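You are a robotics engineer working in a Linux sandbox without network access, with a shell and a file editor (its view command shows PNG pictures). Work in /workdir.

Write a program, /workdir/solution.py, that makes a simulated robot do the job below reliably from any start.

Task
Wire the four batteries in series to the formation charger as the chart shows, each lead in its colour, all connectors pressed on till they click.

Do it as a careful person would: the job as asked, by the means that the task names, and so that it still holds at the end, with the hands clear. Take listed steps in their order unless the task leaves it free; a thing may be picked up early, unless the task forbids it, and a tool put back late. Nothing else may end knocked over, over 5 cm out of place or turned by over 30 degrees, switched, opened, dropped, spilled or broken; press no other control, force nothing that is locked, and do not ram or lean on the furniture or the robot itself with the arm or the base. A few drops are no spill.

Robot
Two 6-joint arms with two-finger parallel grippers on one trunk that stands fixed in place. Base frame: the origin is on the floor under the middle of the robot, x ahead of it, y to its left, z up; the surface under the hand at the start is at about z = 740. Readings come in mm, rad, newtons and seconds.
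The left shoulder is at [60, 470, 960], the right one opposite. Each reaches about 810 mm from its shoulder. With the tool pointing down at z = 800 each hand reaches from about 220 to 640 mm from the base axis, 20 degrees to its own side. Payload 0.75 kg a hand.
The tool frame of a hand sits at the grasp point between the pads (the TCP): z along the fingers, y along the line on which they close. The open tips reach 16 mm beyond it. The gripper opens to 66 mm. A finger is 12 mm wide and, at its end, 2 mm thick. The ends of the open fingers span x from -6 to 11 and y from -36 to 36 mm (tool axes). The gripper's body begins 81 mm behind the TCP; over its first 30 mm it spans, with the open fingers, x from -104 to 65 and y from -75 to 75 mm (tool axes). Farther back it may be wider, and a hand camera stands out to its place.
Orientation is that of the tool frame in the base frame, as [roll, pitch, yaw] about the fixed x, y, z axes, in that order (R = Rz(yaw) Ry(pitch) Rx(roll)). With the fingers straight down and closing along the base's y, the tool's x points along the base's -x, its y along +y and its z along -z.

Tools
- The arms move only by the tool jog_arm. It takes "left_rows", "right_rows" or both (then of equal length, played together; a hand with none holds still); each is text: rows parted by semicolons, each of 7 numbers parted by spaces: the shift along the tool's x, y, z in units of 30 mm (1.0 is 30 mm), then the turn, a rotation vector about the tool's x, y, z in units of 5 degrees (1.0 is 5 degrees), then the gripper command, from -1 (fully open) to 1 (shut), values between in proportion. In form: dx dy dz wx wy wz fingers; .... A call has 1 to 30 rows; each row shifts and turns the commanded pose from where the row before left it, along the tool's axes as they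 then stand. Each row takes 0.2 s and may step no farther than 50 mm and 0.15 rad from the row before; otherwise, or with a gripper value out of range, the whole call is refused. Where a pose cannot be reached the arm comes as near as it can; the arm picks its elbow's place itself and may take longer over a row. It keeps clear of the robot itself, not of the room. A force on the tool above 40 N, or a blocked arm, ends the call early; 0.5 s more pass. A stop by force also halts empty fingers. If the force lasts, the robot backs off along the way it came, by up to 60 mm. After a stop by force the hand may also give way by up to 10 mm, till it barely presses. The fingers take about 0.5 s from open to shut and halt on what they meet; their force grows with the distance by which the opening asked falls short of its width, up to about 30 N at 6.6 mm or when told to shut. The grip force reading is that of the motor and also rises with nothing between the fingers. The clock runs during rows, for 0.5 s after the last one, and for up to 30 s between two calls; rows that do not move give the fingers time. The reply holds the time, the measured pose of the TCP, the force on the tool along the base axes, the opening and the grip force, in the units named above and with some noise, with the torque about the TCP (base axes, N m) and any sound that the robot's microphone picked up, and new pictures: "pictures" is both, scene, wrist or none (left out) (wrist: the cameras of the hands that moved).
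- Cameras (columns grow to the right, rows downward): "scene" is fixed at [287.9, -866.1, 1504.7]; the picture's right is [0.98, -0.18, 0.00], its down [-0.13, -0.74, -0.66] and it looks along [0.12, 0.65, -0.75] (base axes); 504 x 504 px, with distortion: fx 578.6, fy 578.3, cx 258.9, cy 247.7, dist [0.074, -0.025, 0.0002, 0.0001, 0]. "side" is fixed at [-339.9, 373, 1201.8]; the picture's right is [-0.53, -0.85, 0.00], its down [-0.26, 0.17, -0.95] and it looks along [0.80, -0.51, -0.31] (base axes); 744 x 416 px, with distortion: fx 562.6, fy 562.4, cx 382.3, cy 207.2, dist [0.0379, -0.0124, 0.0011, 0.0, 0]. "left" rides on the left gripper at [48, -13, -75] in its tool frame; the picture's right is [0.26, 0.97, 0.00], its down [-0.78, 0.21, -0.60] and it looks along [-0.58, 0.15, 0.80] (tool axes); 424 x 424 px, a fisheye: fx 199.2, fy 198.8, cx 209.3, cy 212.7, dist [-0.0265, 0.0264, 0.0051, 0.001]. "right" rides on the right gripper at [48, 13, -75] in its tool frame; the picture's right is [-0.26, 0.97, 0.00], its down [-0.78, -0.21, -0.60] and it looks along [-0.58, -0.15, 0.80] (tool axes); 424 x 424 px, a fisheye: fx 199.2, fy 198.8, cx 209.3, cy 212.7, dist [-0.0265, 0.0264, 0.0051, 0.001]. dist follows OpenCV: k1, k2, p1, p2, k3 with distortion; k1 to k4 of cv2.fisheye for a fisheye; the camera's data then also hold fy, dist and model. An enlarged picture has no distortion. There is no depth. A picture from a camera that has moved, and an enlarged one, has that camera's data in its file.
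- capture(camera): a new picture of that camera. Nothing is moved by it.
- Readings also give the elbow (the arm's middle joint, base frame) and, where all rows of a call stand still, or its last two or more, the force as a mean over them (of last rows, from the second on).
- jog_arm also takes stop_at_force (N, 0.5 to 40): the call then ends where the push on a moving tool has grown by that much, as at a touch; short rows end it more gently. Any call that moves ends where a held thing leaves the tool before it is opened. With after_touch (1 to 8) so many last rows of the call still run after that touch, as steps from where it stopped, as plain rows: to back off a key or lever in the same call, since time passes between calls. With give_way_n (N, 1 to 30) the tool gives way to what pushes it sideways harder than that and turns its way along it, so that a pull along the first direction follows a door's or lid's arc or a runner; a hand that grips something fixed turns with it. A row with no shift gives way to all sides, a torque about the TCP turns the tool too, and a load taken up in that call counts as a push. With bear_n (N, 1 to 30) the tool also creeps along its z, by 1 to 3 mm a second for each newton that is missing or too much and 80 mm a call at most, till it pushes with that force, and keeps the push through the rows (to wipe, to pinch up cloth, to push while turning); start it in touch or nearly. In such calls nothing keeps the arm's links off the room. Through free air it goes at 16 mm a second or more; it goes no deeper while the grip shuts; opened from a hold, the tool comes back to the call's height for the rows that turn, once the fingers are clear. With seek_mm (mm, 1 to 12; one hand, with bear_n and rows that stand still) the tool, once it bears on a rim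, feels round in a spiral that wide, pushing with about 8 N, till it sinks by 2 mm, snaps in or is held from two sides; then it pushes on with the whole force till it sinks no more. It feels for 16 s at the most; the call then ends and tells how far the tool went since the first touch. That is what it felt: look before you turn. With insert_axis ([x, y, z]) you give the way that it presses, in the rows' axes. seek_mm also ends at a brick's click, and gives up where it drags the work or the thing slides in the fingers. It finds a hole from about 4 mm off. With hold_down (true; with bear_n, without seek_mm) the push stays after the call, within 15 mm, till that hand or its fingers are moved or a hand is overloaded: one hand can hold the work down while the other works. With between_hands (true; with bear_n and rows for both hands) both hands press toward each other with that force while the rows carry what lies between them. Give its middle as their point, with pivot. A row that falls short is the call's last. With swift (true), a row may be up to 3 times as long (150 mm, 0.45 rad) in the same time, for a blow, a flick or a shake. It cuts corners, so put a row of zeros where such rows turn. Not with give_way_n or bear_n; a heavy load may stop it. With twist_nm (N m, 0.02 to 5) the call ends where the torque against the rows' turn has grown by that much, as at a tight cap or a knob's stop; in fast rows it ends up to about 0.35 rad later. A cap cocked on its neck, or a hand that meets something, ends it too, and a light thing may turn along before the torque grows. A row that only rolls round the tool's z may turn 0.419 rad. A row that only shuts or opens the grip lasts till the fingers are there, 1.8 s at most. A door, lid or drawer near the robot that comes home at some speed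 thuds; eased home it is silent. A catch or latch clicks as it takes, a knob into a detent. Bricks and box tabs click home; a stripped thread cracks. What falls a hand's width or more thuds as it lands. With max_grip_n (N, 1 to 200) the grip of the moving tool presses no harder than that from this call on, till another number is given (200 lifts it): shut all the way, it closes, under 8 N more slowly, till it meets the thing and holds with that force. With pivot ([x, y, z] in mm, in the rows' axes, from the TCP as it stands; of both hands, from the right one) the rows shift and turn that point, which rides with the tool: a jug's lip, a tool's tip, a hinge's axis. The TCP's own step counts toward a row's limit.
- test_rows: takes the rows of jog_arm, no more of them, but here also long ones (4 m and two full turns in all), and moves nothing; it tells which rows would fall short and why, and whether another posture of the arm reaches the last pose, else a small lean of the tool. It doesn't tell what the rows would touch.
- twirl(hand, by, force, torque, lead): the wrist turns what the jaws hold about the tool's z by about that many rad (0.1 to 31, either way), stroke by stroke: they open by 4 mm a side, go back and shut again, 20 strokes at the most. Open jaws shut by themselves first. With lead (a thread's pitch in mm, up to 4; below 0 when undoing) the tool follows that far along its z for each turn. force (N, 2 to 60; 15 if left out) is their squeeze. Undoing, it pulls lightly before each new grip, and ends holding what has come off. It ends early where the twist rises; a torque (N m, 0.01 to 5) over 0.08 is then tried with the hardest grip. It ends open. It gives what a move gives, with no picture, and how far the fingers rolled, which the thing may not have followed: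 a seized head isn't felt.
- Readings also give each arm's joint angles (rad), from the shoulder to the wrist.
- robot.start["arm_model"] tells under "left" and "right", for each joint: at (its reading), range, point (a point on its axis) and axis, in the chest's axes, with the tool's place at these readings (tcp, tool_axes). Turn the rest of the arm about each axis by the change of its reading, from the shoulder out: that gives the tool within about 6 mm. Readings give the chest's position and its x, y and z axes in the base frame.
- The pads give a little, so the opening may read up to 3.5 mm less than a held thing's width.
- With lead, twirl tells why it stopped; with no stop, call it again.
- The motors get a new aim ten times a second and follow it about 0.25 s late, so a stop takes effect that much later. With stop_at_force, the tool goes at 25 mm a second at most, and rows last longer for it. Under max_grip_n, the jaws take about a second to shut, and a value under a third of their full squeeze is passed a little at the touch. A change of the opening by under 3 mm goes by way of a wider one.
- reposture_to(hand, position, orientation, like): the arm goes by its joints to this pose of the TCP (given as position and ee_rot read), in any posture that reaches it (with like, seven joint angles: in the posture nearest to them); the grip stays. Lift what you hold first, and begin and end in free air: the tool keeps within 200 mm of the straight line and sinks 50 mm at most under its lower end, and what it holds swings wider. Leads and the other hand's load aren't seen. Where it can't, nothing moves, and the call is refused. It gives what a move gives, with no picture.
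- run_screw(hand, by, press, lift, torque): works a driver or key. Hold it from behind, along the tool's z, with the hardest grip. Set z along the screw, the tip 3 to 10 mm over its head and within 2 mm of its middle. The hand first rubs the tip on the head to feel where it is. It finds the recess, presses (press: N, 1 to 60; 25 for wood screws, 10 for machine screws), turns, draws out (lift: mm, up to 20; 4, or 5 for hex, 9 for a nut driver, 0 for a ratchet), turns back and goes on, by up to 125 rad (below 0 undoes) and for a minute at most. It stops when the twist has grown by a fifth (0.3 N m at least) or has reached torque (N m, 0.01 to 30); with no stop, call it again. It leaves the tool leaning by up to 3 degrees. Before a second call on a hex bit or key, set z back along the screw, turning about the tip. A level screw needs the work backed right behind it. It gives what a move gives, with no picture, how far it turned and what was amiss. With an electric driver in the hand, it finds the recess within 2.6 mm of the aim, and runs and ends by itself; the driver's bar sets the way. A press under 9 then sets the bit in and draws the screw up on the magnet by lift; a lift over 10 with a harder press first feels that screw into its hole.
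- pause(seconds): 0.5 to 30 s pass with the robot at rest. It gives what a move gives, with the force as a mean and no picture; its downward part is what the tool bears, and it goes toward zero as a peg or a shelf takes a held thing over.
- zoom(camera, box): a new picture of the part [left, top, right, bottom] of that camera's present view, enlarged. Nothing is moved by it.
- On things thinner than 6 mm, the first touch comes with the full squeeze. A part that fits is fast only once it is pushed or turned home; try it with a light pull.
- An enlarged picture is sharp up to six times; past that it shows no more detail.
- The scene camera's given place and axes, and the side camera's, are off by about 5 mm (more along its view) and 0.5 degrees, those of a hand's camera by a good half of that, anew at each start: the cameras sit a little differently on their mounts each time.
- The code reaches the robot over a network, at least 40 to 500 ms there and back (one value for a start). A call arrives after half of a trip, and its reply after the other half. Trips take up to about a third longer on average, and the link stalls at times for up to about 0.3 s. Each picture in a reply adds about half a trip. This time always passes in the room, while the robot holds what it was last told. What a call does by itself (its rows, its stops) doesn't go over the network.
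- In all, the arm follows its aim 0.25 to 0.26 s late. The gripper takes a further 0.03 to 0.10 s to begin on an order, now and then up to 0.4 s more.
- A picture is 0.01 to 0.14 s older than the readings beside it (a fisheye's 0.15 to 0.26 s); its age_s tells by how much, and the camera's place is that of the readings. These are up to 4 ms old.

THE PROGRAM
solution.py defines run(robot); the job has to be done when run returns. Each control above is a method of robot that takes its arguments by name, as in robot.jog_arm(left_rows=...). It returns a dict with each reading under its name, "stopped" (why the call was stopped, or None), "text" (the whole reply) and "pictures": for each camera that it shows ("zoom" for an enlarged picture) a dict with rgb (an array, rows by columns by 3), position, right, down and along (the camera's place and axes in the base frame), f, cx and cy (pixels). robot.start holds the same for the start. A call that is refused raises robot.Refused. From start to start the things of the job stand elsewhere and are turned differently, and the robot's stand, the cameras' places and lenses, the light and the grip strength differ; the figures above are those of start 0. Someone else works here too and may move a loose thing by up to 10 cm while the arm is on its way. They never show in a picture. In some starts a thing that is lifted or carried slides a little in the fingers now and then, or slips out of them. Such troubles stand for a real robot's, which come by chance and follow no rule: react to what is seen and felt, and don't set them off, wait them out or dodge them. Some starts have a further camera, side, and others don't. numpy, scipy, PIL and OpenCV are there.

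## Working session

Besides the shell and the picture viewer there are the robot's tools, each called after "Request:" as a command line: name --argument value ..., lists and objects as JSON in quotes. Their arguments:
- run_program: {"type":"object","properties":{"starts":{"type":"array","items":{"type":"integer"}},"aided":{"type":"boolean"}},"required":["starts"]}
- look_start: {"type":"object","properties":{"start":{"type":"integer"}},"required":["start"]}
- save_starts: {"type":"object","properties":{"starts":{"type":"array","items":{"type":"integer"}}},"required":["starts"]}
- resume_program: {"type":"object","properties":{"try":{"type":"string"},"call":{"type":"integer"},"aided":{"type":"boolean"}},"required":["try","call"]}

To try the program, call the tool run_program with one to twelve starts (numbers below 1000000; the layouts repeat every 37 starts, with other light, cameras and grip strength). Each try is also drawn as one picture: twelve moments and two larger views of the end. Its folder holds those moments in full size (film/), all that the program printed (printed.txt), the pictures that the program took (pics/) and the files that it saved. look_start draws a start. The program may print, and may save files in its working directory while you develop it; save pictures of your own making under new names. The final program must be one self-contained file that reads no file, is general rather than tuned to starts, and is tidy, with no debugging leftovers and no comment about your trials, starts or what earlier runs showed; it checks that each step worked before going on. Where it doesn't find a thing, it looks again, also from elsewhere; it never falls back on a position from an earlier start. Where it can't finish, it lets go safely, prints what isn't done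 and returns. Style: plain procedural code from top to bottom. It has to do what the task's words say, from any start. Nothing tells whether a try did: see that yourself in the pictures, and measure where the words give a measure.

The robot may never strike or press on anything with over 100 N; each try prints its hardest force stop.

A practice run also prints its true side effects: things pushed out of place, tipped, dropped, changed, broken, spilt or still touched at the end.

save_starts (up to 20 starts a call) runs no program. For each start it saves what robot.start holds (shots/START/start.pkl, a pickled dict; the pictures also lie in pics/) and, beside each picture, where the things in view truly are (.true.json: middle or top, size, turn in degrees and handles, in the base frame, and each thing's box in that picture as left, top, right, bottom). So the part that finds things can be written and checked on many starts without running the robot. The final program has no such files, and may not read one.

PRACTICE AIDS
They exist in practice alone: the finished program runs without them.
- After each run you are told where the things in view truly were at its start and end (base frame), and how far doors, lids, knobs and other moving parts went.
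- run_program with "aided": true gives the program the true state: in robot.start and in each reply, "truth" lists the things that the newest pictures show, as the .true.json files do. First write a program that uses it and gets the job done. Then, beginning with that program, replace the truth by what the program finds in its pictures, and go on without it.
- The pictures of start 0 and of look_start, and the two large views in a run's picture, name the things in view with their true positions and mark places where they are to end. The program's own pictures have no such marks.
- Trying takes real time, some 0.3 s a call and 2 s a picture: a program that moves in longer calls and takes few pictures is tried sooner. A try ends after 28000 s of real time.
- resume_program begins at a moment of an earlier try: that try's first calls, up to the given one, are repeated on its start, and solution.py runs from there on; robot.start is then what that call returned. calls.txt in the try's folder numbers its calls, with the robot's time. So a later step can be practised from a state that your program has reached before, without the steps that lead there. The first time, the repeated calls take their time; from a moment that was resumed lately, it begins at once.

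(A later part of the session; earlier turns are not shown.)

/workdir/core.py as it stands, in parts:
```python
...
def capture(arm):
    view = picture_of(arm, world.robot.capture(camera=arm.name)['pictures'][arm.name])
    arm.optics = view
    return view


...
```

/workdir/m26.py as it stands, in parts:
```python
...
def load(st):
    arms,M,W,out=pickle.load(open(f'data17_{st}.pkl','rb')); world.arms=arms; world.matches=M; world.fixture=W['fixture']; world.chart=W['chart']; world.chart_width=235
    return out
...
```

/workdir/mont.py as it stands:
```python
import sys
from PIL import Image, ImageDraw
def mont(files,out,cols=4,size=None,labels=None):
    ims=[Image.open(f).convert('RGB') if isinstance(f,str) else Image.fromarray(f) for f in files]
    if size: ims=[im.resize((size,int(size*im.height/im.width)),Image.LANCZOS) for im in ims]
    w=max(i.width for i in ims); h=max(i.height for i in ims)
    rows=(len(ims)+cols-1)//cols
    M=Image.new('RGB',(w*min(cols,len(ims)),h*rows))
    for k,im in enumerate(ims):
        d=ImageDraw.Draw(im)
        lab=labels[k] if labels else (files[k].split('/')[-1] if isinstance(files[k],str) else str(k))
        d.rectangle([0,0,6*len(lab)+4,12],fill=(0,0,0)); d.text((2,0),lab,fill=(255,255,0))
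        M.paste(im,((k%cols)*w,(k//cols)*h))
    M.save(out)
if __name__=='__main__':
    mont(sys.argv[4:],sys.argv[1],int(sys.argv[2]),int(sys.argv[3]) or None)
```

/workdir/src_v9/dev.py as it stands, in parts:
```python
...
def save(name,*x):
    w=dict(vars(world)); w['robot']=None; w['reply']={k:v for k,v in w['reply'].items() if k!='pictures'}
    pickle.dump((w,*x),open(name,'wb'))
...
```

View /workdir/runs/032_start306/film.png

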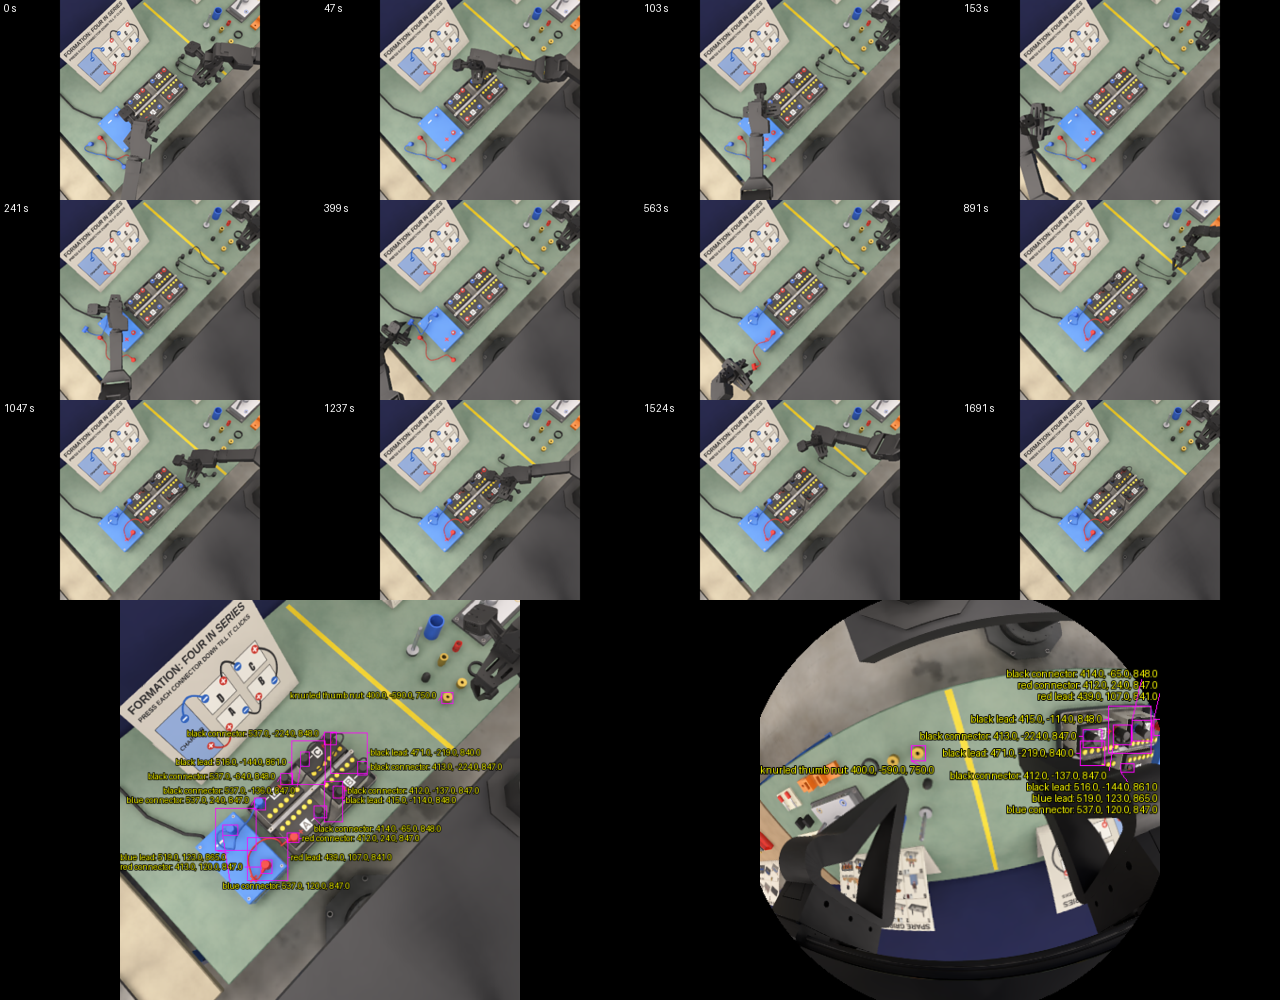

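```bash
cd /workdir && awk '{print $4}' runs/032_start306/calls.txt | sort | uniq -c; awk 'NF>4' runs/032_start306/calls.txt | head; ls runs/032_start306/film; python3 - <<'EOF'
L=[l.split() for l in open('runs/032_start306/calls.txt')]
out='';p=0
for l in L[78:]:
    n,t,k=int(l[0]),float(l[1]),l[3]
    c={'jog_arm':'','capture':'C','zoom':'Z','reposture_to':'REPOSTURE'}[k]
    if c: out+=(f'\n#{n} {t:.0f}s {c}: ' if not out.endswith(': ') else '')
    else: out+=f'{t-p:.1f} '
    p=t
print(out)
EOF
cat runs/032_start306/pics/081_zoom.json
```

```text
    131 capture
    617 jog_arm
      3 reposture_to
     64 zoom
00_0s.png
01_47s.png
02_103s.png
03_153s.png
04_241s.png
05_399s.png
06_563s.png
07_891s.png
08_1047s.png
09_1237s.png
10_1524s.png
11_1691s.png

#79 176s C: 10.6 
#81 187s Z: 3.4 
#83 190s Z: 3.4 
#85 194s Z: 4.7 1.4 1.6 
#89 201s Z: 1.4 1.0 1.2 1.0 1.0 1.2 1.0 1.0 1.0 1.0 1.0 1.0 1.8 1.8 6.8 2.6 3.2 1.2 1.2 1.0 6.7 1.2 1.2 1.2 1.2 1.2 1.0 1.6 1.4 1.6 3.0 
#121 255s C: 2.0 
#123 257s C: 2.4 
#125 260s C: 1.8 
#127 262s C: 2.6 
#129 264s C: 13.5 
#131 278s Z: 3.6 
#133 282s Z: 6.3 
#135 288s Z: 7.5 1.4 1.4 
#139 298s Z: 1.4 1.0 1.0 1.0 1.2 1.0 1.2 1.0 1.0 1.0 1.8 1.8 6.9 2.2 1.6 1.2 1.0 7.9 1.2 1.2 3.1 
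#161 339s Z: 9.1 1.4 1.4 1.4 1.4 2.0 3.8 
#169 360s C: 2.0 
#171 362s C: 2.0 
#173 364s C: 1.8 
#175 366s C: 3.4 
#177 369s C: 8.9 
#179 378s Z: 4.1 
#181 382s Z: 2.4 
#183 385s Z: 4.0 1.4 1.4 
#187 392s Z: 1.4 1.0 1.2 1.0 1.2 0.9 1.0 1.0 1.0 1.0 1.8 1.8 6.9 1.9 1.4 1.0 1.0 1.0 11.7 1.6 1.4 2.0 6.9 
#211 443s C: 3.4 
#213 446s C: 3.0 
#215 450s C: 1.8 
#217 451s C: 2.2 
#219 454s C: 9.8 
#221 464s Z: 4.4 
#223 468s Z: 3.8 
#225 472s Z: 7.1 1.3 1.7 
#229 482s Z: 1.4 1.0 1.0 1.2 1.0 1.2 1.2 1.0 1.0 1.0 1.0 1.0 1.0 1.8 1.8 6.8 2.2 3.3 1.6 1.2 1.2 8.0 1.6 1.6 2.8 
#255 530s C: 2.0 
#257 532s C: 1.8 
#259 534s C: 1.9 
#261 536s C: 2.6 
#263 539s C: 6.8 
#265 546s Z: 3.6 
#267 549s Z: 5.4 
#269 555s Z: 8.3 2.7 1.3 1.4 
#274 569s Z: 1.4 1.2 1.0 1.2 1.0 1.8 1.8 6.8 3.2 1.6 1.0 1.2 5.7 1.2 1.5 3.6 
#291 604s Z: 10.3 2.0 1.2 1.1 1.0 7.7 1.2 1.2 1.2 1.2 1.0 1.5 1.4 2.0 8.6 2.4 
#308 649s C: 2.0 
#310 651s C: 2.0 
#312 653s C: 3.0 
#314 656s C: 4.0 
#316 660s C: 2.2 
#318 663s C: 19.0 
#320 682s Z: 3.5 
#322 685s Z: 2.8 
#324 688s Z: 7.9 1.4 1.4 
#328 699s Z: 1.4 0.9 1.1 0.9 1.0 1.2 1.2 1.2 1.2 1.0 1.0 1.8 1.8 6.8 3.4 3.1 1.4 1.2 1.0 6.9 1.2 1.2 1.1 1.2 1.2 1.2 1.0 1.6 1.4 2.0 3.5 
#360 755s C: 2.4 
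#362 758s C: 2.9 
#364 761s C: 2.4 
#366 763s C: 3.4 
#368 766s C: 2.4 
#370 769s C: 15.2 
#372 784s Z: 5.8 
#374 790s Z: 4.0 
#376 794s Z: 4.2 1.4 1.3 
#380 801s Z: 1.3 1.2 0.9 1.2 1.0 1.0 1.0 1.0 1.0 1.8 1.8 7.1 2.8 1.6 1.2 1.2 14.5 1.6 1.4 2.0 8.5 
#402 856s C: 5.0 
#404 862s C: 2.2 
#406 864s C: 1.9 
#408 866s C: 2.3 
#410 868s C: 2.0 
#412 870s C: 17.8 
#414 888s Z: 3.2 
#416 891s Z: 6.0 
#418 897s Z: 8.0 1.4 1.4 
#422 908s Z: 1.4 1.2 1.2 1.0 1.0 1.0 1.8 1.8 6.9 4.6 3.3 1.2 1.2 1.1 3.0 1.2 1.2 1.1 1.2 1.2 1.0 1.6 1.4 2.0 2.7 
#448 955s C: 1.8 
#450 957s C: 1.9 
#452 959s C: 2.0 
#454 961s C: 2.2 
#456 963s C: 2.0 
#458 965s C: 14.6 
#460 980s Z: 2.8 
#462 983s Z: 4.6 
#464 987s Z: 7.2 1.4 1.6 
#468 998s Z: 1.4 1.0 1.2 1.0 1.2 1.0 1.8 1.8 1.5 1.4 2.0 6.1 
#481 1019s C: 5.3 
#483 1024s C: 2.0 
#485 1026s C: 2.1 
#487 1028s C: 5.1 
#489 1034s C: 2.2 
#491 1036s C: 10.8 
#493 1047s Z: 3.6 
#495 1051s Z: 4.4 
#497 1055s Z: 5.2 1.4 1.6 
#501 1063s Z: 1.4 1.2 1.0 1.2 1.0 1.8 1.8 6.9 6.6 1.4 1.2 1.0 1.2 18.2 1.2 1.2 1.2 1.2 3.4 
#521 1118s Z: 12.0 1.6 1.0 1.4 1.4 2.0 2.3 
#529 1139s C: 2.1 
#531 1142s C: 2.7 
#533 1144s C: 2.0 
#535 1146s C: 4.0 
#537 1150s C: 2.2 
#539 1153s C: 9.8 
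#541 1163s Z: 3.4 
#543 1166s Z: 6.4 
#545 1172s Z: 6.3 1.4 1.3 
#549 1182s Z: 1.4 1.0 1.0 1.0 1.2 1.0 1.0 1.2 1.0 0.9 1.0 1.0 1.8 1.9 4.6 1.6 1.2 2.4 1.4 2.0 2.3 
#571 1214s C: 2.2 
#573 1216s C: 2.9 
#575 1219s C: 1.9 
#577 1221s C: 4.6 
#579 1226s C: 2.2 
#581 1228s C: 8.9 
#583 1237s Z: 5.0 
#585 1242s Z: 4.8 
#587 1247s Z: 5.9 1.4 1.4 
#591 1256s Z: 1.4 1.2 1.2 1.2 
#596 1262s REPOSTURE: 1.2 1.2 1.2 1.2 1.4 1.3 2.0 3.8 
#605 1275s C: 3.9 
#607 1279s C: 2.4 
#609 1281s C: 2.0 
#611 1284s C: 4.6 
#613 1288s C: 2.1 
#615 1290s C: 13.3 1.4 1.4 1.2 1.0 1.0 1.0 1.0 1.4 1.0 1.1 1.0 1.0 1.1 1.8 1.2 1.2 1.2 1.8 2.7 
#636 1328s Z: 8.6 3.3 1.1 1.2 1.0 3.1 1.2 1.2 1.2 1.1 1.2 1.2 1.0 3.1 1.4 2.0 2.0 1.2 1.1 1.0 1.0 1.0 1.0 1.0 1.8 1.2 1.2 1.2 1.2 1.2 1.2 0.9 1.6 2.4 
#671 1384s C: 1.8 
#673 1386s C: 2.0 
#675 1388s C: 2.3 
#677 1391s C: 2.0 
#679 1393s C: 2.1 
#681 1395s C: 10.9 
#683 1406s Z: 3.4 
#685 1410s Z: 6.8 1.0 
#688 1417s Z: 7.4 1.5 1.4 
#692 1428s Z: 1.4 1.2 1.2 1.0 1.8 1.8 7.1 3.2 1.6 1.2 1.0 18.0 1.5 1.5 2.0 8.7 
#709 1482s C: 2.0 
#711 1484s C: 3.4 
#713 1488s C: 2.1 
#715 1490s C: 4.6 
#717 1495s C: 2.2 
#719 1497s C: 10.7 
#721 1508s Z: 2.6 
#723 1510s Z: 4.6 
#725 1515s Z: 9.4 1.4 1.4 
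#729 1527s Z: 1.5 1.0 1.1 1.2 1.0 1.1 1.0 1.0 1.7 1.9 6.8 4.8 3.1 1.2 1.2 1.0 1.0 10.5 1.2 1.2 1.2 1.0 2.5 1.4 2.0 2.1 
#756 1582s C: 1.8 
#758 1584s C: 1.8 
#760 1586s C: 2.4 
#762 1588s C: 2.1 
#764 1590s C: 2.0 
#766 1592s C: 5.3 
#768 1598s Z: 2.7 
#770 1601s Z: 4.0 
#772 1605s Z: 5.6 1.4 1.4 
#776 1613s Z: 1.3 1.2 0.9 1.2 1.0 1.8 1.8 6.8 2.8 1.2 1.2 1.2 1.0 9.9 1.6 1.4 2.0 5.4 
#795 1657s C: 2.2 
#797 1659s C: 1.7 
#799 1661s C: 2.6 
#801 1664s C: 1.8 
#803 1666s C: 1.9 
#805 1668s C: 2.0 
#807 1670s C: 6.2 3.0 
#810 1679s C: 2.0 
#812 1681s C: 5.2 
#814 1686s C: 4.2 cat: runs/032_start306/pics/081_zoom.json: No such file or directory
```

```bash
cd /workdir && ls runs/032_start306/pics | wc -l; ls runs/032_start306/pics | tail -8; for s in $(seq 300 311); do echo "$s: $(grep reposture runs/032_start$s/calls.txt | tail -n +3 | tr '\n' ';')"; done; grep -h "resume" runs/02[5-9]_*/log.txt runs/03[01]_*/log.txt | cut -c1-200 | head -20; grep -n "!!" runs/02[6-9]_*/log.txt runs/03[01]_*/log.txt | grep -v "None pop\|None.*thud" | cut -c1-330 | head -30
```

```text
398
866_right.json
866_right.png
869_left.json
869_left.png
871_left.json
871_left.png
873_left.json
873_left.png
300: 666 1572.9 s reposture_to;990 2482.1 s reposture_to;
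301: 
302: 
303: 426 962.3 s reposture_to;
304: 203 492.4 s reposture_to;472 1146.9 s reposture_to;
305: 61 152.2 s reposture_to;272 636.4 s reposture_to;
306: 596 1261.5 s reposture_to;
307: 
308: 250 504.2 s reposture_to;402 827.6 s reposture_to;705 1482.8 s reposture_to;
309: 227 580.4 s reposture_to;634 1599.9 s reposture_to;
310: 
311: 
[580s #254] resume lead [-101.   18.   52.  -46.   -5.  -34.] q [ 0.34  0.89  1.09 -0.32  1.45  2.5 ] 
[584s #256] resume lead [-100.   47.   25.  -31.    0.  -10.] q [ 0.34  0.89  1.1  -0.32  1.43  2.49] 
[1140s #478] resume lead [  0.   3.  -9. -68.  -6.  70.] q [-0.08  0.11  2.67  1.51  0.49 -2.22] 
[1309s #524] resume lead [-85.  32.  20. -76.  23. -19.] q [0.17 0.77 1.42 0.33 1.21 0.75] 
[1602s #652] resume lead [  8. -26.  48. -15. -34.  -3.] q [0.57 0.93 0.51 0.13 1.43 1.62] 
[1790s #719] resume lead [-17.  22. -79.  23.  47.   4.] q [ 0.51  0.86  0.71 -0.    1.39 -0.03] 
[987s #420] resume lead [  5. -32.  65.  -8. -30. -14.] q [0.06 1.1  0.75 0.58 1.38 2.57] 
[336s #144] resume lead [ 65.  -1. -15. -23. -19.  33.] q [ 1.21  0.47  2.16 -1.76  1.05  2.58] 
[342s #147] resume lead [ 71.  -2. -22. -27. -13.  35.] q [ 1.22  0.49  2.17 -1.78  1.06  2.6 ] 
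[347s #150] resume lead [ 67. -20. -17. -32. -16.  36.] q [ 1.22  0.48  2.16 -1.78  1.05  2.61] 
[352s #153] resume lead [ 68.  -3. -19. -28. -14.  33.] q [ 1.22  0.49  2.16 -1.78  1.06  2.61] 
[1442s #629] resume lead [  6.  43.  23. -33.   6.  69.] q [0.63 0.64 1.77 0.39 1.08 0.42] 
[1748s #758] resume lead [ -4. -29.  60.  -9. -35.  -8.] q [0.46 1.   0.51 0.17 1.65 1.57] 
[643s #298] resume lead [  1.  28. -77.  -2.  33. -10.] q [ 0.    0.77  0.78 -0.25  1.67 -1.06] 
[813s #373] resume lead [  2. -16.  51.  -6. -24.  17.] q [ 0.37  1.06  0.79 -0.56  1.71 -2.84] 
[974s #453] resume lead [  5. -33.  54. -12. -28.  13.] q [-0.02  0.98  0.56 -0.2   1.74 -0.74] 
[97s #41] resume lead [ -1. -50.  64.  -4. -36.   9.] q [ 1.04  0.83  0.62 -0.33  1.52  1.97] 
[570s #231] resume lead [ -6. -10.   4. -66. -24.  60.] q [ 1.1   0.23  2.18 -0.93  0.63  1.18] 
[675s #279] resume lead [  2. -23.  59.   1. -33.   2.] q [ 0.77  1.    0.43  0.01  1.77 -0.32] 
[603s #266] resume lead [ -7.   1. -80. -20.  40.  -6.] q [ 0.8   0.51  1.3  -0.04  1.32 -1.83] 
runs/026_start38/log.txt:53:[469s #214] !! jog_arm stopped in row 6 (left hand): the held thing left the tool; the commanded pose is now the measured one None
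runs/026_start38/log.txt:74:[584s #257] !! jog_arm stopped in row 18 (left hand): the force on the tool passed its limit at 41 N (the readings are from after the stop); the commanded pose is now the measured one None
runs/026_start41/log.txt:155:[1410s #569] !! jog_arm stopped in row 20 (right hand): the held thing left the tool; the commanded pose is now the measured one thud
runs/026_start41/log.txt:168:[1543s #630] !! jog_arm stopped in row 15 (right hand): the arm was blocked; the commanded pose is now the measured one pop
runs/026_start42/log.txt:159:[1224s #530] !! jog_arm stopped in row 6 (right hand): the held thing left the tool; the commanded pose is now the measured one None
runs/026_start56/log.txt:177:[1345s #610] !! jog_arm stopped in row 3 (right hand): the force on the tool passed its limit at 44 N (the readings are from after the stop); the commanded pose is now the measured one None
runs/026_start56/log.txt:187:[1411s #640] !! jog_arm stopped in row 4 (right hand): the force on the tool passed its limit at 46 N (the readings are from after the stop); the commanded pose is now the measured one None
runs/026_start67/log.txt:240:[1660s #755] !! jog_arm stopped in row 3 (right hand): the force on the tool passed its limit at 40 N (the readings are from after the stop); the commanded pose is now the measured one snap
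runs/026_start70/log.txt:98:[915s #373] !! jog_arm stopped in row 6 (left hand): the held thing left the tool; the commanded pose is now the measured one None
runs/027_start101/log.txt:35:[299s #146] !! jog_arm stopped in row 1 (left hand): the force on the tool passed its limit at 40 N (the readings are from after the stop); the commanded pose is now the measured one None
runs/027_start105/log.txt:52:[436s #191] !! jog_arm stopped in row 6 (left hand): the force on the tool passed its limit at 42 N (the readings are from after the stop); the commanded pose is now the measured one None
runs/027_start106/log.txt:58:[524s #250] !! reposture_to stopped (left hand): the arm was blocked; the commanded pose is now the measured one None
runs/027_start106/log.txt:61:[524s #251] !! jog_arm stopped in row 1 (left hand): the force on the tool passed its limit at 40 N (the readings are from after the stop); the commanded pose is now the measured one None
runs/027_start107/log.txt:76:[632s #297] !! jog_arm stopped in row 6 (left hand): the held thing left the tool; the commanded pose is now the measured one None
runs/027_start109/log.txt:17:[205s #96] !! jog_arm stopped in row 3 (left hand): the force on the tool passed its limit at 40 N (the readings are from after the stop); the commanded pose is now the measured one None
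runs/028_start149/log.txt:95:[967s #379] !! jog_arm stopped in row 3 (left hand): the force on the tool passed its limit at 40 N (the readings are from after the stop); the commanded pose is now the measured one None
runs/028_start159/log.txt:127:[1053s #442] !! jog_arm stopped in row 7 (right hand): the force on the tool passed its limit at 42 N (the readings are from after the stop); the commanded pose is now the measured one None
runs/028_start167/log.txt:249:[1914s #866] !! jog_arm stopped in row 3 (right hand): the force on the tool passed its limit at 40 N (the readings are from after the stop); the commanded pose is now the measured one snap
runs/028_start175/log.txt:160:[1157s #496] !! jog_arm stopped in row 7 (right hand): the force on the tool passed its limit at 40 N (the readings are from after the stop); the commanded pose is now the measured one None
runs/028_start175/log.txt:163:[1163s #499] !! jog_arm stopped in row 9 (right hand): the arm was blocked; the commanded pose is now the measured one None
runs/028_start175/log.txt:165:[1166s #500] !! jog_arm stopped in row 8 (right hand): the force on the tool passed its limit at 40 N (the readings are from after the stop); the commanded pose is now the measured one pop
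runs/028_start175/log.txt:216:[1630s #685] !! jog_arm stopped in row 14 (right hand): the held thing left the tool; the commanded pose is now the measured one None
runs/028_start175/log.txt:268:[2008s #827] !! jog_arm stopped in row 3 (right hand): the force on the tool passed its limit at 40 N (the readings are from after the stop); the commanded pose is now the measured one None
runs/031_start189/log.txt:39:[357s #169] !! jog_arm stopped in row 9 (left hand): the held thing left the tool; the commanded pose is now the measured one None
runs/031_start189/log.txt:117:[866s #399] !! jog_arm stopped in row 4 (right hand): the held thing left the tool; the commanded pose is now the measured one None
runs/031_start189/log.txt:159:[1122s #504] !! jog_arm stopped in row 3 (right hand): the force on the tool passed its limit at 40 N (the readings are from after the stop); the commanded pose is now the measured one pop
runs/031_start196/log.txt:19:[238s #99] !! jog_arm stopped in row 7 (left hand): the held thing left the tool; the commanded pose is now the measured one None
runs/031_start200/log.txt:177:[1423s #618] !! jog_arm stopped in row 18 (left hand): the force on the tool passed its limit at 40 N (the readings are from after the stop); the commanded pose is now the measured one None
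runs/031_start200/log.txt:181:[1434s #621] !! jog_arm stopped in row 11 (left hand): the force on the tool passed its limit at 40 N (the readings are from after the stop); the commanded pose is now the measured one None
runs/031_start200/log.txt:183:[1437s #622] !! jog_arm stopped in row 9 (left hand): the force on the tool passed its limit at 42 N (the readings are from after the stop); the commanded pose is now the measured one None
```

```bash
cd /workdir && cat > solution.py <<'EOF'
import numpy as np
from PIL import Image
def run(robot):
    print(robot.start['text'])
    for cam in ('scene','side','right'):
        try: Image.fromarray(np.asarray(robot.capture(camera=cam)['pictures'][cam]['rgb'])).save(f'my_{cam}.png')
        except Exception as e: print(cam,e)
EOF
```

```text
(no output)
```

Request:
resume_program --try "032_start306" --call 595 --aided true

```text
start 306: the program ran to its end; ended at 1262 s after 3 calls; force stops 1, the hardest at 157 N; side effects: none; picture: runs/033_start306/film.png
truly, at the start (base frame, mm): red lead middle [421.0, 268.0, 749.0]; red connector middle [324.0, 217.0, 756.0], turned 4.0 degrees; red connector middle [529.0, 261.0, 756.0], turned -172.0 degrees; black lead middle [448.0, -334.0, 752.0]; black connector middle [324.0, -373.0, 756.0], turned 13.0 degrees; black connector middle [529.0, -329.0, 756.0], turned -62.0 degrees; black lead middle [446.0, -374.0, 753.0]; black connector middle [334.0, -429.0, 756.0], turned 72.0 degrees; black connector middle [539.0, -385.0, 756.0], turned 64.0 degrees; black lead middle [448.0, -477.0, 749.0]; black connector middle [324.0, -483.0, 756.0], turned -8.0 degrees; black connector middle [528.0, -440.0, 756.0], turned -87.0 degrees; blue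 lead middle [458.0, 313.0, 751.0]; blue connector middle [334.0, 271.0, 756.0], turned -4.0 degrees; blue connector middle [539.0, 315.0, 756.0], turned 67.0 degrees
truly, at the end (base frame, mm): red lead middle [439.0, 107.0, 841.0]; red connector middle [412.0, 24.0, 847.0], turned 76.0 degrees; red connector middle [413.0, 120.0, 847.0], turned 111.0 degrees; black lead middle [382.0, -153.0, 813.0]; black connector middle [413.0, -136.0, 847.0], turned -4.0 degrees; black connector middle [334.0, -232.0, 751.0], turned 27.0 degrees; black lead middle [446.0, -374.0, 753.0]; black connector middle [334.0, -429.0, 756.0], turned 72.0 degrees; black connector middle [539.0, -385.0, 756.0], turned 64.0 degrees; black lead middle [516.0, -144.0, 861.0]; black connector middle [537.0, -64.0, 848.0], turned -157.0 degrees; black connector middle [537.0, -136.0, 847.0], turned -60.0 degrees; blue lead middle [519.0, 123.0, 865.0]; blue connector middle [537.0, 24.0, 847.0], turned 103.0 degrees; blue connector middle [537.0, 120.0, 847.0], turned 53.0 degrees; knurled thumb nut middle [400.0, -590.0, 750.0], turned -90.0 degrees
time: 1260.7
left_position: [331.0, 468.3, 1073.4]
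left_ee_rot: [-3.129, 0.091, -3.112]
left_ft_force: [-0.1, 0.3, 0.2]
left_wrist_torque: [-0.02, 0.01, 0.02]
left_width: 30.8
left_finger_force: 0.1
left_joint angles: [0.0, -0.351, 0.0, 1.887, 0.01, 1.515, 0.028]
left_elbow: [13.2, 469.9, 1262.0]
right_position: [338.6, -255.8, 760.3]
right_ee_rot: [2.927, -0.576, 2.201]
right_ft_force: [-15.8, -15.3, 19.3]
right_wrist_torque: [0.22, -0.68, -0.45]
right_width: 26.5
right_finger_force: 0.1
right_joint angles: [0.325, 0.499, 0.0, 2.201, 1.072, 0.71, 0.396]
right_elbow: [245.1, -407.9, 1195.0]
right joints allow a turn about the tool's z of: [2.618, -3.316]
chest position: [-0.7, -0.3, 960.1]
chest axes: [[1.0, 0.0, 0.0006], [0.0, 1.0, 0.0002], [-0.0006, -0.0002, 1.0]]
stops so far: 1, the hardest at 157 N
```

```bash
cd /workdir && cp final_v9.py solution.py; ls runs/033_start306 runs/033_start306/pics | head -30; cat runs/032_start306/pics/866_right.json; echo; python3 - <<'EOF'
import glob,json
for f in sorted(glob.glob('runs/032_start306/pics/*.json'))[120:160]:
    j=json.load(open(f)); print(f.split('/')[-1],j.get('time_s'),[round(v) for v in j['position']],end=' | ')
EOF
cat pic_at.py
```

```text
runs/033_start306:
calls.txt
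film
film.png
my_right.png
my_scene.png
my_side.png
pics
printed.txt
solution.py

runs/033_start306/pics:
651_scene.json
651_scene.png
652_side.json
652_side.png
653_right.json
653_right.png
{"position": [546.7, -241.2, 1070.1], "right": [-0.2854, -0.9582, -0.0205], "down": [-0.8761, 0.2521, 0.4109], "along": [-0.3885, 0.1352, -0.9114], "f": 199.2, "cx": 209.3, "cy": 212.7, "fy": 198.8, "dist": [-0.0265, 0.0264, 0.0051, 0.001], "model": "fisheye", "age_s": 0.197}
518_zoom.json None [349, -340, 867] | 531_right.json None [355, -253, 981] | 533_right.json None [502, -290, 1029] | 535_right.json None [617, -270, 978] | 537_right.json None [666, -448, 976] | 539_right.json None [494, -443, 975] | 541_right.json None [350, -418, 979] | 543_zoom.json None [352, -304, 940] | 546_zoom.json None [497, -305, 889] | 548_zoom.json None [408, -188, 889] | 552_zoom.json None [456, -292, 824] | 573_zoom.json None [277, -77, 977] | 581_right.json None [355, -288, 980] | 583_right.json None [466, -313, 983] | 585_right.json None [589, -285, 981] | 587_right.json None [641, -456, 980] | 589_right.json None [482, -454, 979] | 591_right.json None [332, -434, 1032] | 593_zoom.json None [312, -276, 937] | 595_zoom.json None [414, -380, 866] | 598_zoom.json None [356, -113, 903] | 602_zoom.json None [324, -250, 875] | 624_right.json None [352, -282, 983] | 626_right.json None [460, -307, 980] | 628_right.json None [589, -283, 980] | 630_right.json None [633, -454, 985] | 632_right.json None [492, -440, 1027] | 634_right.json None [340, -420, 1030] | 637_zoom.json None [320, -222, 942] | 639_zoom.json None [439, -305, 883] | 641_zoom.json None [288, -94, 881] | 645_zoom.json None [340, -270, 870] | 659_right.json None [352, -250, 977] | 661_right.json None [490, -281, 976] | 663_right.json None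 [618, -263, 976] | 665_right.json None [669, -438, 977] | 667_right.json None [490, -442, 977] | 669_right.json None [350, -419, 979] | 691_zoom.json None [361, -178, 959] | 727_right.json None [348, -253, 1033] | import sys,glob
def pic(run,s,t):
    calls=[l.split() for l in open(f'runs/{run}_start{s}/calls.txt')]
    Z=[float(c[1]) for c in calls if len(c)>3 and c[3]=='zoom']; F=sorted(glob.glob(f'runs/{run}_start{s}/pics/*_zoom.png'),key=lambda f:int(f.split('/')[-1].split('_')[0]))
    k=min(range(len(Z)),key=lambda k:abs(Z[k]-t)); return F[k-len(Z)]
if __name__=='__main__':
    from mont import mont
    L=[a.split(':') for a in sys.argv[2:]]
    mont([pic(sys.argv[1],int(a[0]),float(a[1])) for a in L],'view/a.png',4,330,[':'.join(a) for a in L])
```

```bash
cd /workdir && python3 - <<'EOF'
from mont import mont
P='runs/032_start306/pics/'
F=[P+f'{n}_zoom.png' for n in (573,593,595,598,602,637,639,641,645)]+['runs/033_start306/my_right.png','runs/033_start306/my_scene.png',P+'624_right.png']
mont(F,'view/a.png',4,420,[f.split('/')[-1] for f in F])
EOF
python3 - <<'EOF'
# picture number minus call number: which calls made an extra step
import glob
for s in (306,302,303,305,304):
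    calls=[l.split() for l in open(f'runs/032_start{s}/calls.txt')]
    C=[int(c[0]) for c in calls if c[3] in('zoom','capture')]
    F=sorted(int(f.split('/')[-1].split('_')[0]) for f in glob.glob(f'runs/032_start{s}/pics/*.png'))
    F=[f for f in F if f>0]; d=None; out=[]
    for c,f in zip(C,F):
        if f-c!=d: out.append(f'{c}:{f-c}'); d=f-c
    print(s,len(C),len(F),' '.join(out))
EOF
```

```text
306 195 195 6:1 8:2 12:3 17:4 21:5 25:6 30:8 32:9 36:10 39:11 41:12 45:13 47:14 49:15 51:16 56:17 58:18 61:19 69:20 71:21 81:22 89:23 121:27 131:28 139:29 161:31 169:32 179:33 211:35 221:36 229:37 255:38 259:39 274:40 291:41 308:42 320:43 360:44 364:45 380:46 402:47 416:48 448:49 468:50 495:51 521:52 545:53 583:54 636:55 671:56 709:57 729:58 772:59
302 204 204 6:1 8:2 10:3 14:4 16:5 20:6 24:7 26:8 29:9 31:10 35:11 37:12 41:13 45:14 49:15 55:16 59:17 65:18 67:19 75:20 77:21 85:22 114:26 124:27 154:30 158:31 166:32 198:35 208:36 235:38 245:39 251:40 274:41 282:42 320:44 332:45 356:46 364:47 380:48 411:49 425:50 455:51 474:52 494:53 531:54 543:55 616:56 622:57 683:58 711:59 756:60 801:61 857:62
303 275 275 6:2 10:3 14:4 17:5 19:6 23:7 25:8 27:9 30:10 32:11 36:12 39:13 41:14 45:15 49:16 51:17 56:18 58:19 61:20 67:21 71:22 79:23 81:24 89:25 115:28 133:30 135:31 145:32 170:35 176:36 184:37 216:39 222:40 234:41 254:42 272:43 301:44 326:46 344:47 367:48 384:49 409:50 436:51 453:52 485:53 500:54 530:55 562:56 585:57 626:58 646:59 705:60 737:61 776:62 813:63 870:64 914:65 973:66 1025:67 1075:68
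305 169 169 6:2 10:3 14:4 17:5 19:6 23:7 25:8 27:9 30:10 33:11 38:12 40:13 44:14 48:15 52:16 55:17 59:18 62:19 65:20 71:21 75:22 83:23 85:24 93:25 116:28 122:29 128:30 135:31 163:33 165:34 178:35 185:36 214:38 224:39 250:40 256:41 275:42 279:43 289:44 324:46 348:47 379:48 387:49 419:50 423:51 464:52 468:53 509:54 525:55 555:56 587:57 631:58
304 188 188 6:1 8:2 10:3 14:4 16:5 20:6 24:7 26:8 29:9 31:10 35:11 37:12 41:13 45:15 49:16 55:17 59:18 65:19 67:20 75:21 77:22 86:23 110:27 120:28 128:29 150:32 160:33 168:34 189:36 199:37 234:39 238:40 248:41 278:43 292:44 320:45 336:46 348:47 381:48 393:49 416:50 434:51 460:52 482:53 514:54 554:55 580:56 621:57 635:58 673:59 711:60
```

View /workdir/view/a.png

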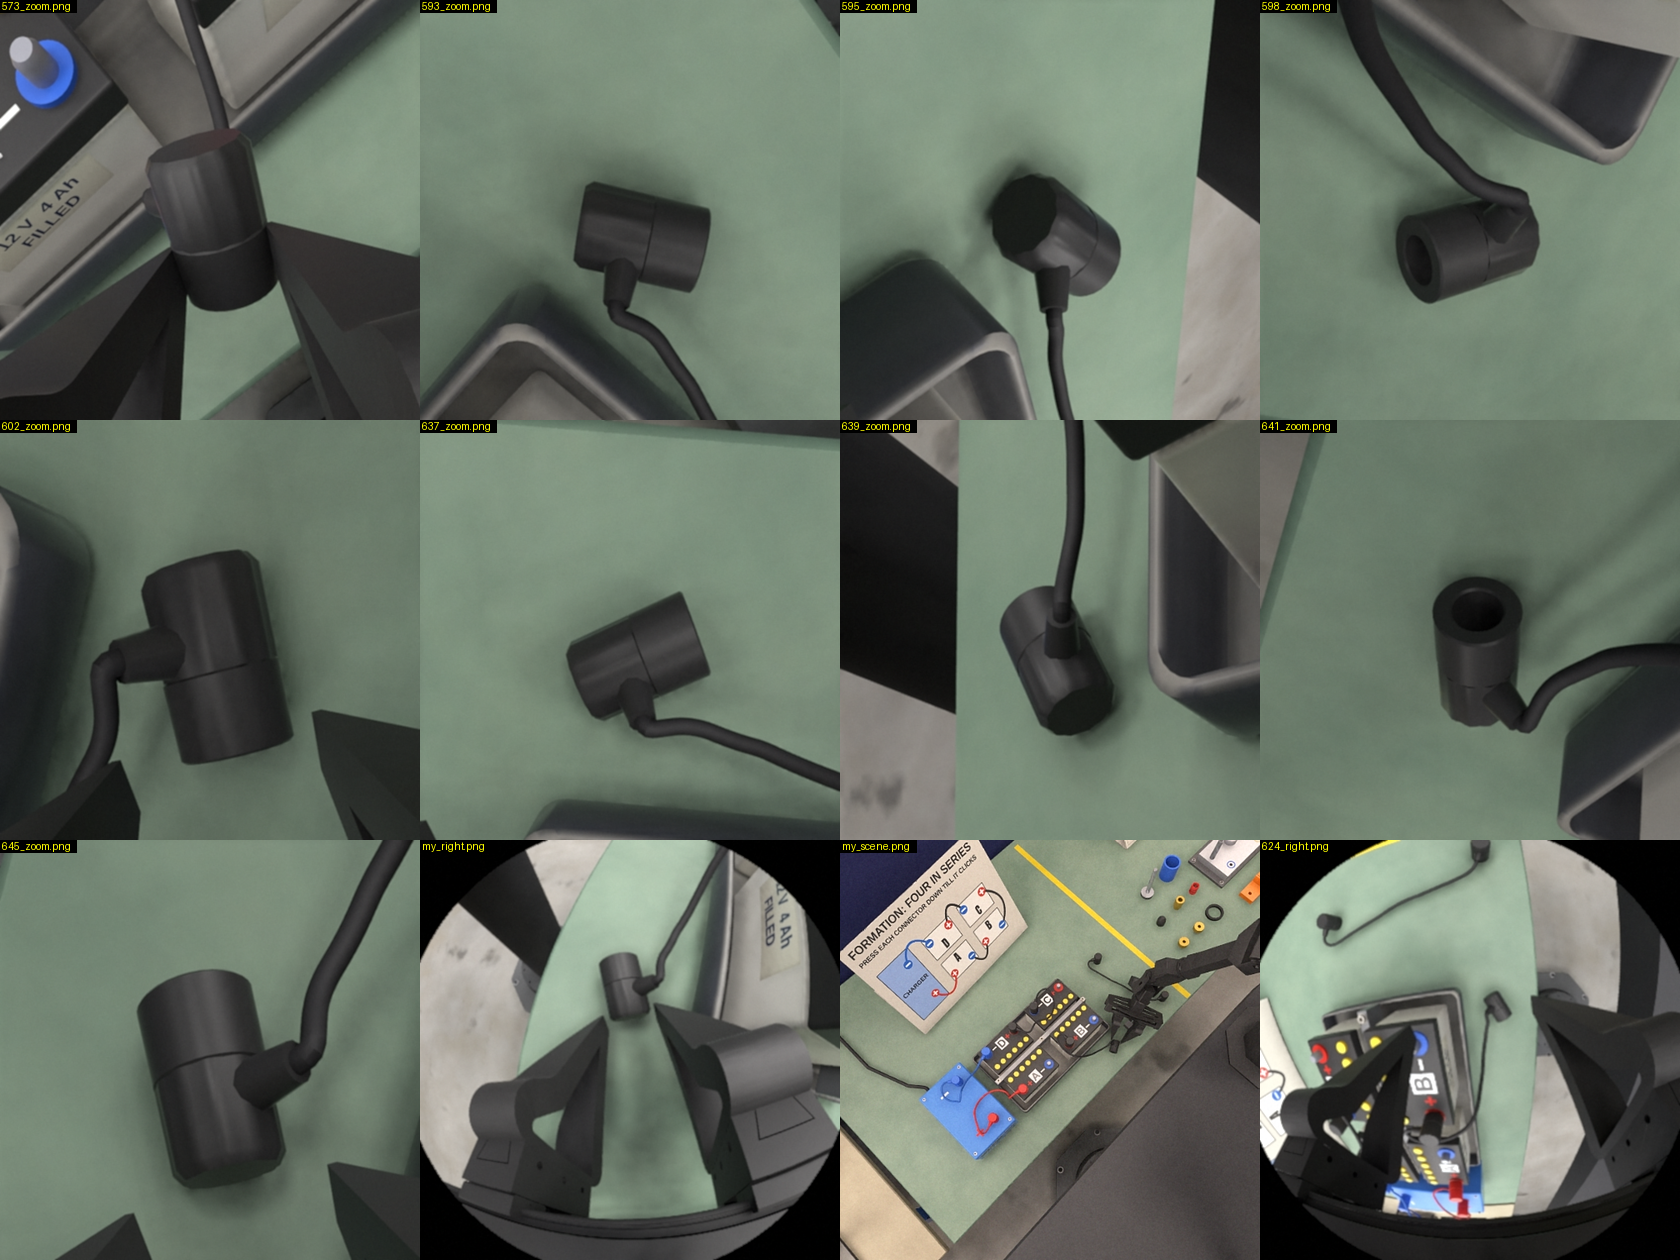

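```bash
cd /workdir; grep -oh "passed its limit at [0-9]* N" runs/*/log.txt runs/*/printed.txt | awk '{print $5}' | sort -n | uniq -c | tr '\n' ';'; echo; grep -n "limit at \([5-9][0-9]\|[0-9][0-9][0-9]\) N" -B3 runs/*/log.txt runs/*/printed.txt | cut -c1-330 | head -60; echo; grep -oh "END \[.*" runs/02[6-9]_*/log.txt runs/03[01]_*/log.txt | sed 's/END \[[^]]*\]//; s/\[.*//; s/CLICK//; s/^ *//' | sort | uniq -c; sed -n '150,168p;282,291p;511,528p' runs/032_start306/calls.txt | tr '\n' ';'
```

```text
     25 40;      1 41;      4 42;      1 43;      3 44;      1 46;      1 48;      2 49;      2 57;
runs/009_start129/printed.txt-2-variant 3
runs/009_start129/printed.txt-3-[{'name': 'red connector', 'centre': [274.0, 216.0, 756.0], 'size': [22.0, 22.0, 33.0], 'yaw': 62.0, 'tilt': 0, 'foot_top_z': [740.0, 773.0]}, {'name': 'red connector', 'centre': [478.0, 261.0, 756.0], 'size': [22.0, 22.0, 33.0], 'yaw': -96.0, 'tilt': 0, 'foot_top_z': [740.0, 773.0]}]
runs/009_start129/printed.txt-4-seen at [277.77 217.6  757.  ]
runs/009_start129/printed.txt:5:STOPPED stopped in row 5 (left hand): the force on the tool passed its limit at 57 N (the readings are from after the stop); the commanded pose is now the measured one
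runs/009_start129/printed.txt:6: 12.5 cmd [270.  210.8 790.2] [270.0, 210.8, 790.2] [3.142, 0.014, 1.428] F [-0.3, -0.1, -2.0] w 62.3 0.2 stopped in row 5 (left hand): the force on the tool passed its limit at 57 N (the readings are from after the stop); the commanded pose is now the measured one []

     47 None
    451 it sank and bears again, or is held fro
150 310.9 s jog_arm;151 312.7 s jog_arm;152 319.6 s jog_arm;153 321.8 s jog_arm;154 323.4 s jog_arm;155 324.6 s jog_arm;156 325.6 s jog_arm;157 333.5 s jog_arm;158 334.7 s jog_arm;159 335.9 s jog_arm;160 339.0 s jog_arm;161 339.1 s zoom;162 348.2 s jog_arm;163 349.6 s jog_arm;164 351.0 s jog_arm;165 352.4 s jog_arm;166 353.8 s jog_arm;167 355.8 s jog_arm;168 359.6 s jog_arm;282 584.9 s jog_arm;283 588.1 s jog_arm;284 589.7 s jog_arm;285 590.7 s jog_arm;286 591.9 s jog_arm;287 597.6 s jog_arm;288 598.8 s jog_arm;289 600.3 s jog_arm;290 603.9 s jog_arm;291 604.0 s zoom;511 1087.7 s jog_arm;512 1088.9 s jog_arm;513 1089.9 s jog_arm;514 1091.1 s jog_arm;515 1109.3 s jog_arm;516 1110.5 s jog_arm;517 1111.7 s jog_arm;518 1112.9 s jog_arm;519 1114.1 s jog_arm;520 1117.5 s jog_arm;521 1117.5 s zoom;522 1129.5 s jog_arm;523 1131.1 s jog_arm;524 1132.1 s jog_arm;525 1133.5 s jog_arm;526 1134.9 s jog_arm;527 1136.9 s jog_arm;528 1139.2 s jog_arm;
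```

```bash
cd /workdir && python3 - <<'EOF'
import glob,json,numpy as np
from scipy.spatial.transform import Rotation
calls=[l.split() for l in open('runs/032_start306/calls.txt')]
C=[(int(c[0]),float(c[1])) for c in calls if c[3] in('zoom','capture')]
F=sorted((f for f in glob.glob('runs/032_start306/pics/*.json') if '/000_' not in f),key=lambda f:int(f.split('/')[-1].split('_')[0]))
p=None
for (c,t),f in list(zip(C,F))[:28]:
    j=json.load(open(f)); R=Rotation.from_matrix(np.column_stack([j[k] for k in('right','down','along')]))
    print(c,t,f.split('/')[-1],j['position'],None if p is None else round((p.inv()*R).magnitude(),2)); p=R
from mont import mont
M={c:f[:-4]+'png' for (c,t),f in zip(C,F)}
K=[139,161,169,179,274,291,468,481,493,501,521,529]
mont([M[k] for k in K],'view/a.png',4,400,[str(k) for k in K])
EOF
```

```text
6 10.5 007_right.json [370.0, -38.2, 1087.2] None
8 13.1 010_right.json [436.7, -137.9, 1012.2] 0.73
10 17.9 012_right.json [497.8, -221.2, 1043.2] 2.12
12 21.3 015_right.json [361.1, -137.6, 1041.9] 1.19
14 23.9 017_right.json [368.2, -59.4, 1043.9] 0.7
17 32.3 021_right.json [460.4, -236.4, 1031.8] 2.65
19 35.3 023_right.json [352.3, -81.3, 1033.9] 0.84
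21 39.4 026_right.json [432.5, -214.2, 1041.6] 1.6
23 41.6 028_right.json [471.0, -224.5, 1010.4] 0.28
25 47.1 031_right.json [458.7, -177.0, 1020.1] 2.77
27 52.1 033_right.json [441.3, -200.2, 1018.6] 2.47
30 63.0 038_left.json [403.0, -1.8, 984.6] 2.93
32 69.3 041_left.json [487.9, 7.5, 1051.5] 2.78
34 72.7 043_left.json [353.4, -62.2, 1046.9] 0.83
36 75.5 046_left.json [363.2, -61.5, 1050.1] 0.55
39 85.6 050_left.json [480.5, 29.5, 1041.1] 1.84
41 88.7 053_left.json [388.3, 4.2, 1044.1] 0.38
43 92.0 055_left.json [429.0, -82.5, 1026.2] 0.43
45 96.9 058_left.json [475.3, 175.3, 1000.1] 0.56
47 102.6 061_left.json [424.2, 100.0, 1011.9] 2.52
49 108.6 064_left.json [436.2, 158.2, 1006.1] 2.54
51 116.3 067_left.json [363.3, 30.9, 989.5] 0.7
53 118.5 069_left.json [565.2, 71.7, 1034.2] 0.43
56 128.4 073_right.json [330.2, -122.6, 1023.2] 2.3
58 134.0 076_right.json [566.6, -143.7, 973.3] 2.17
61 141.2 080_left.json [328.2, 130.1, 1024.8] 0.98
63 143.3 082_left.json [343.7, 289.6, 1026.6] 0.36
65 145.6 084_left.json [445.2, 217.3, 1025.1] 0.37
```

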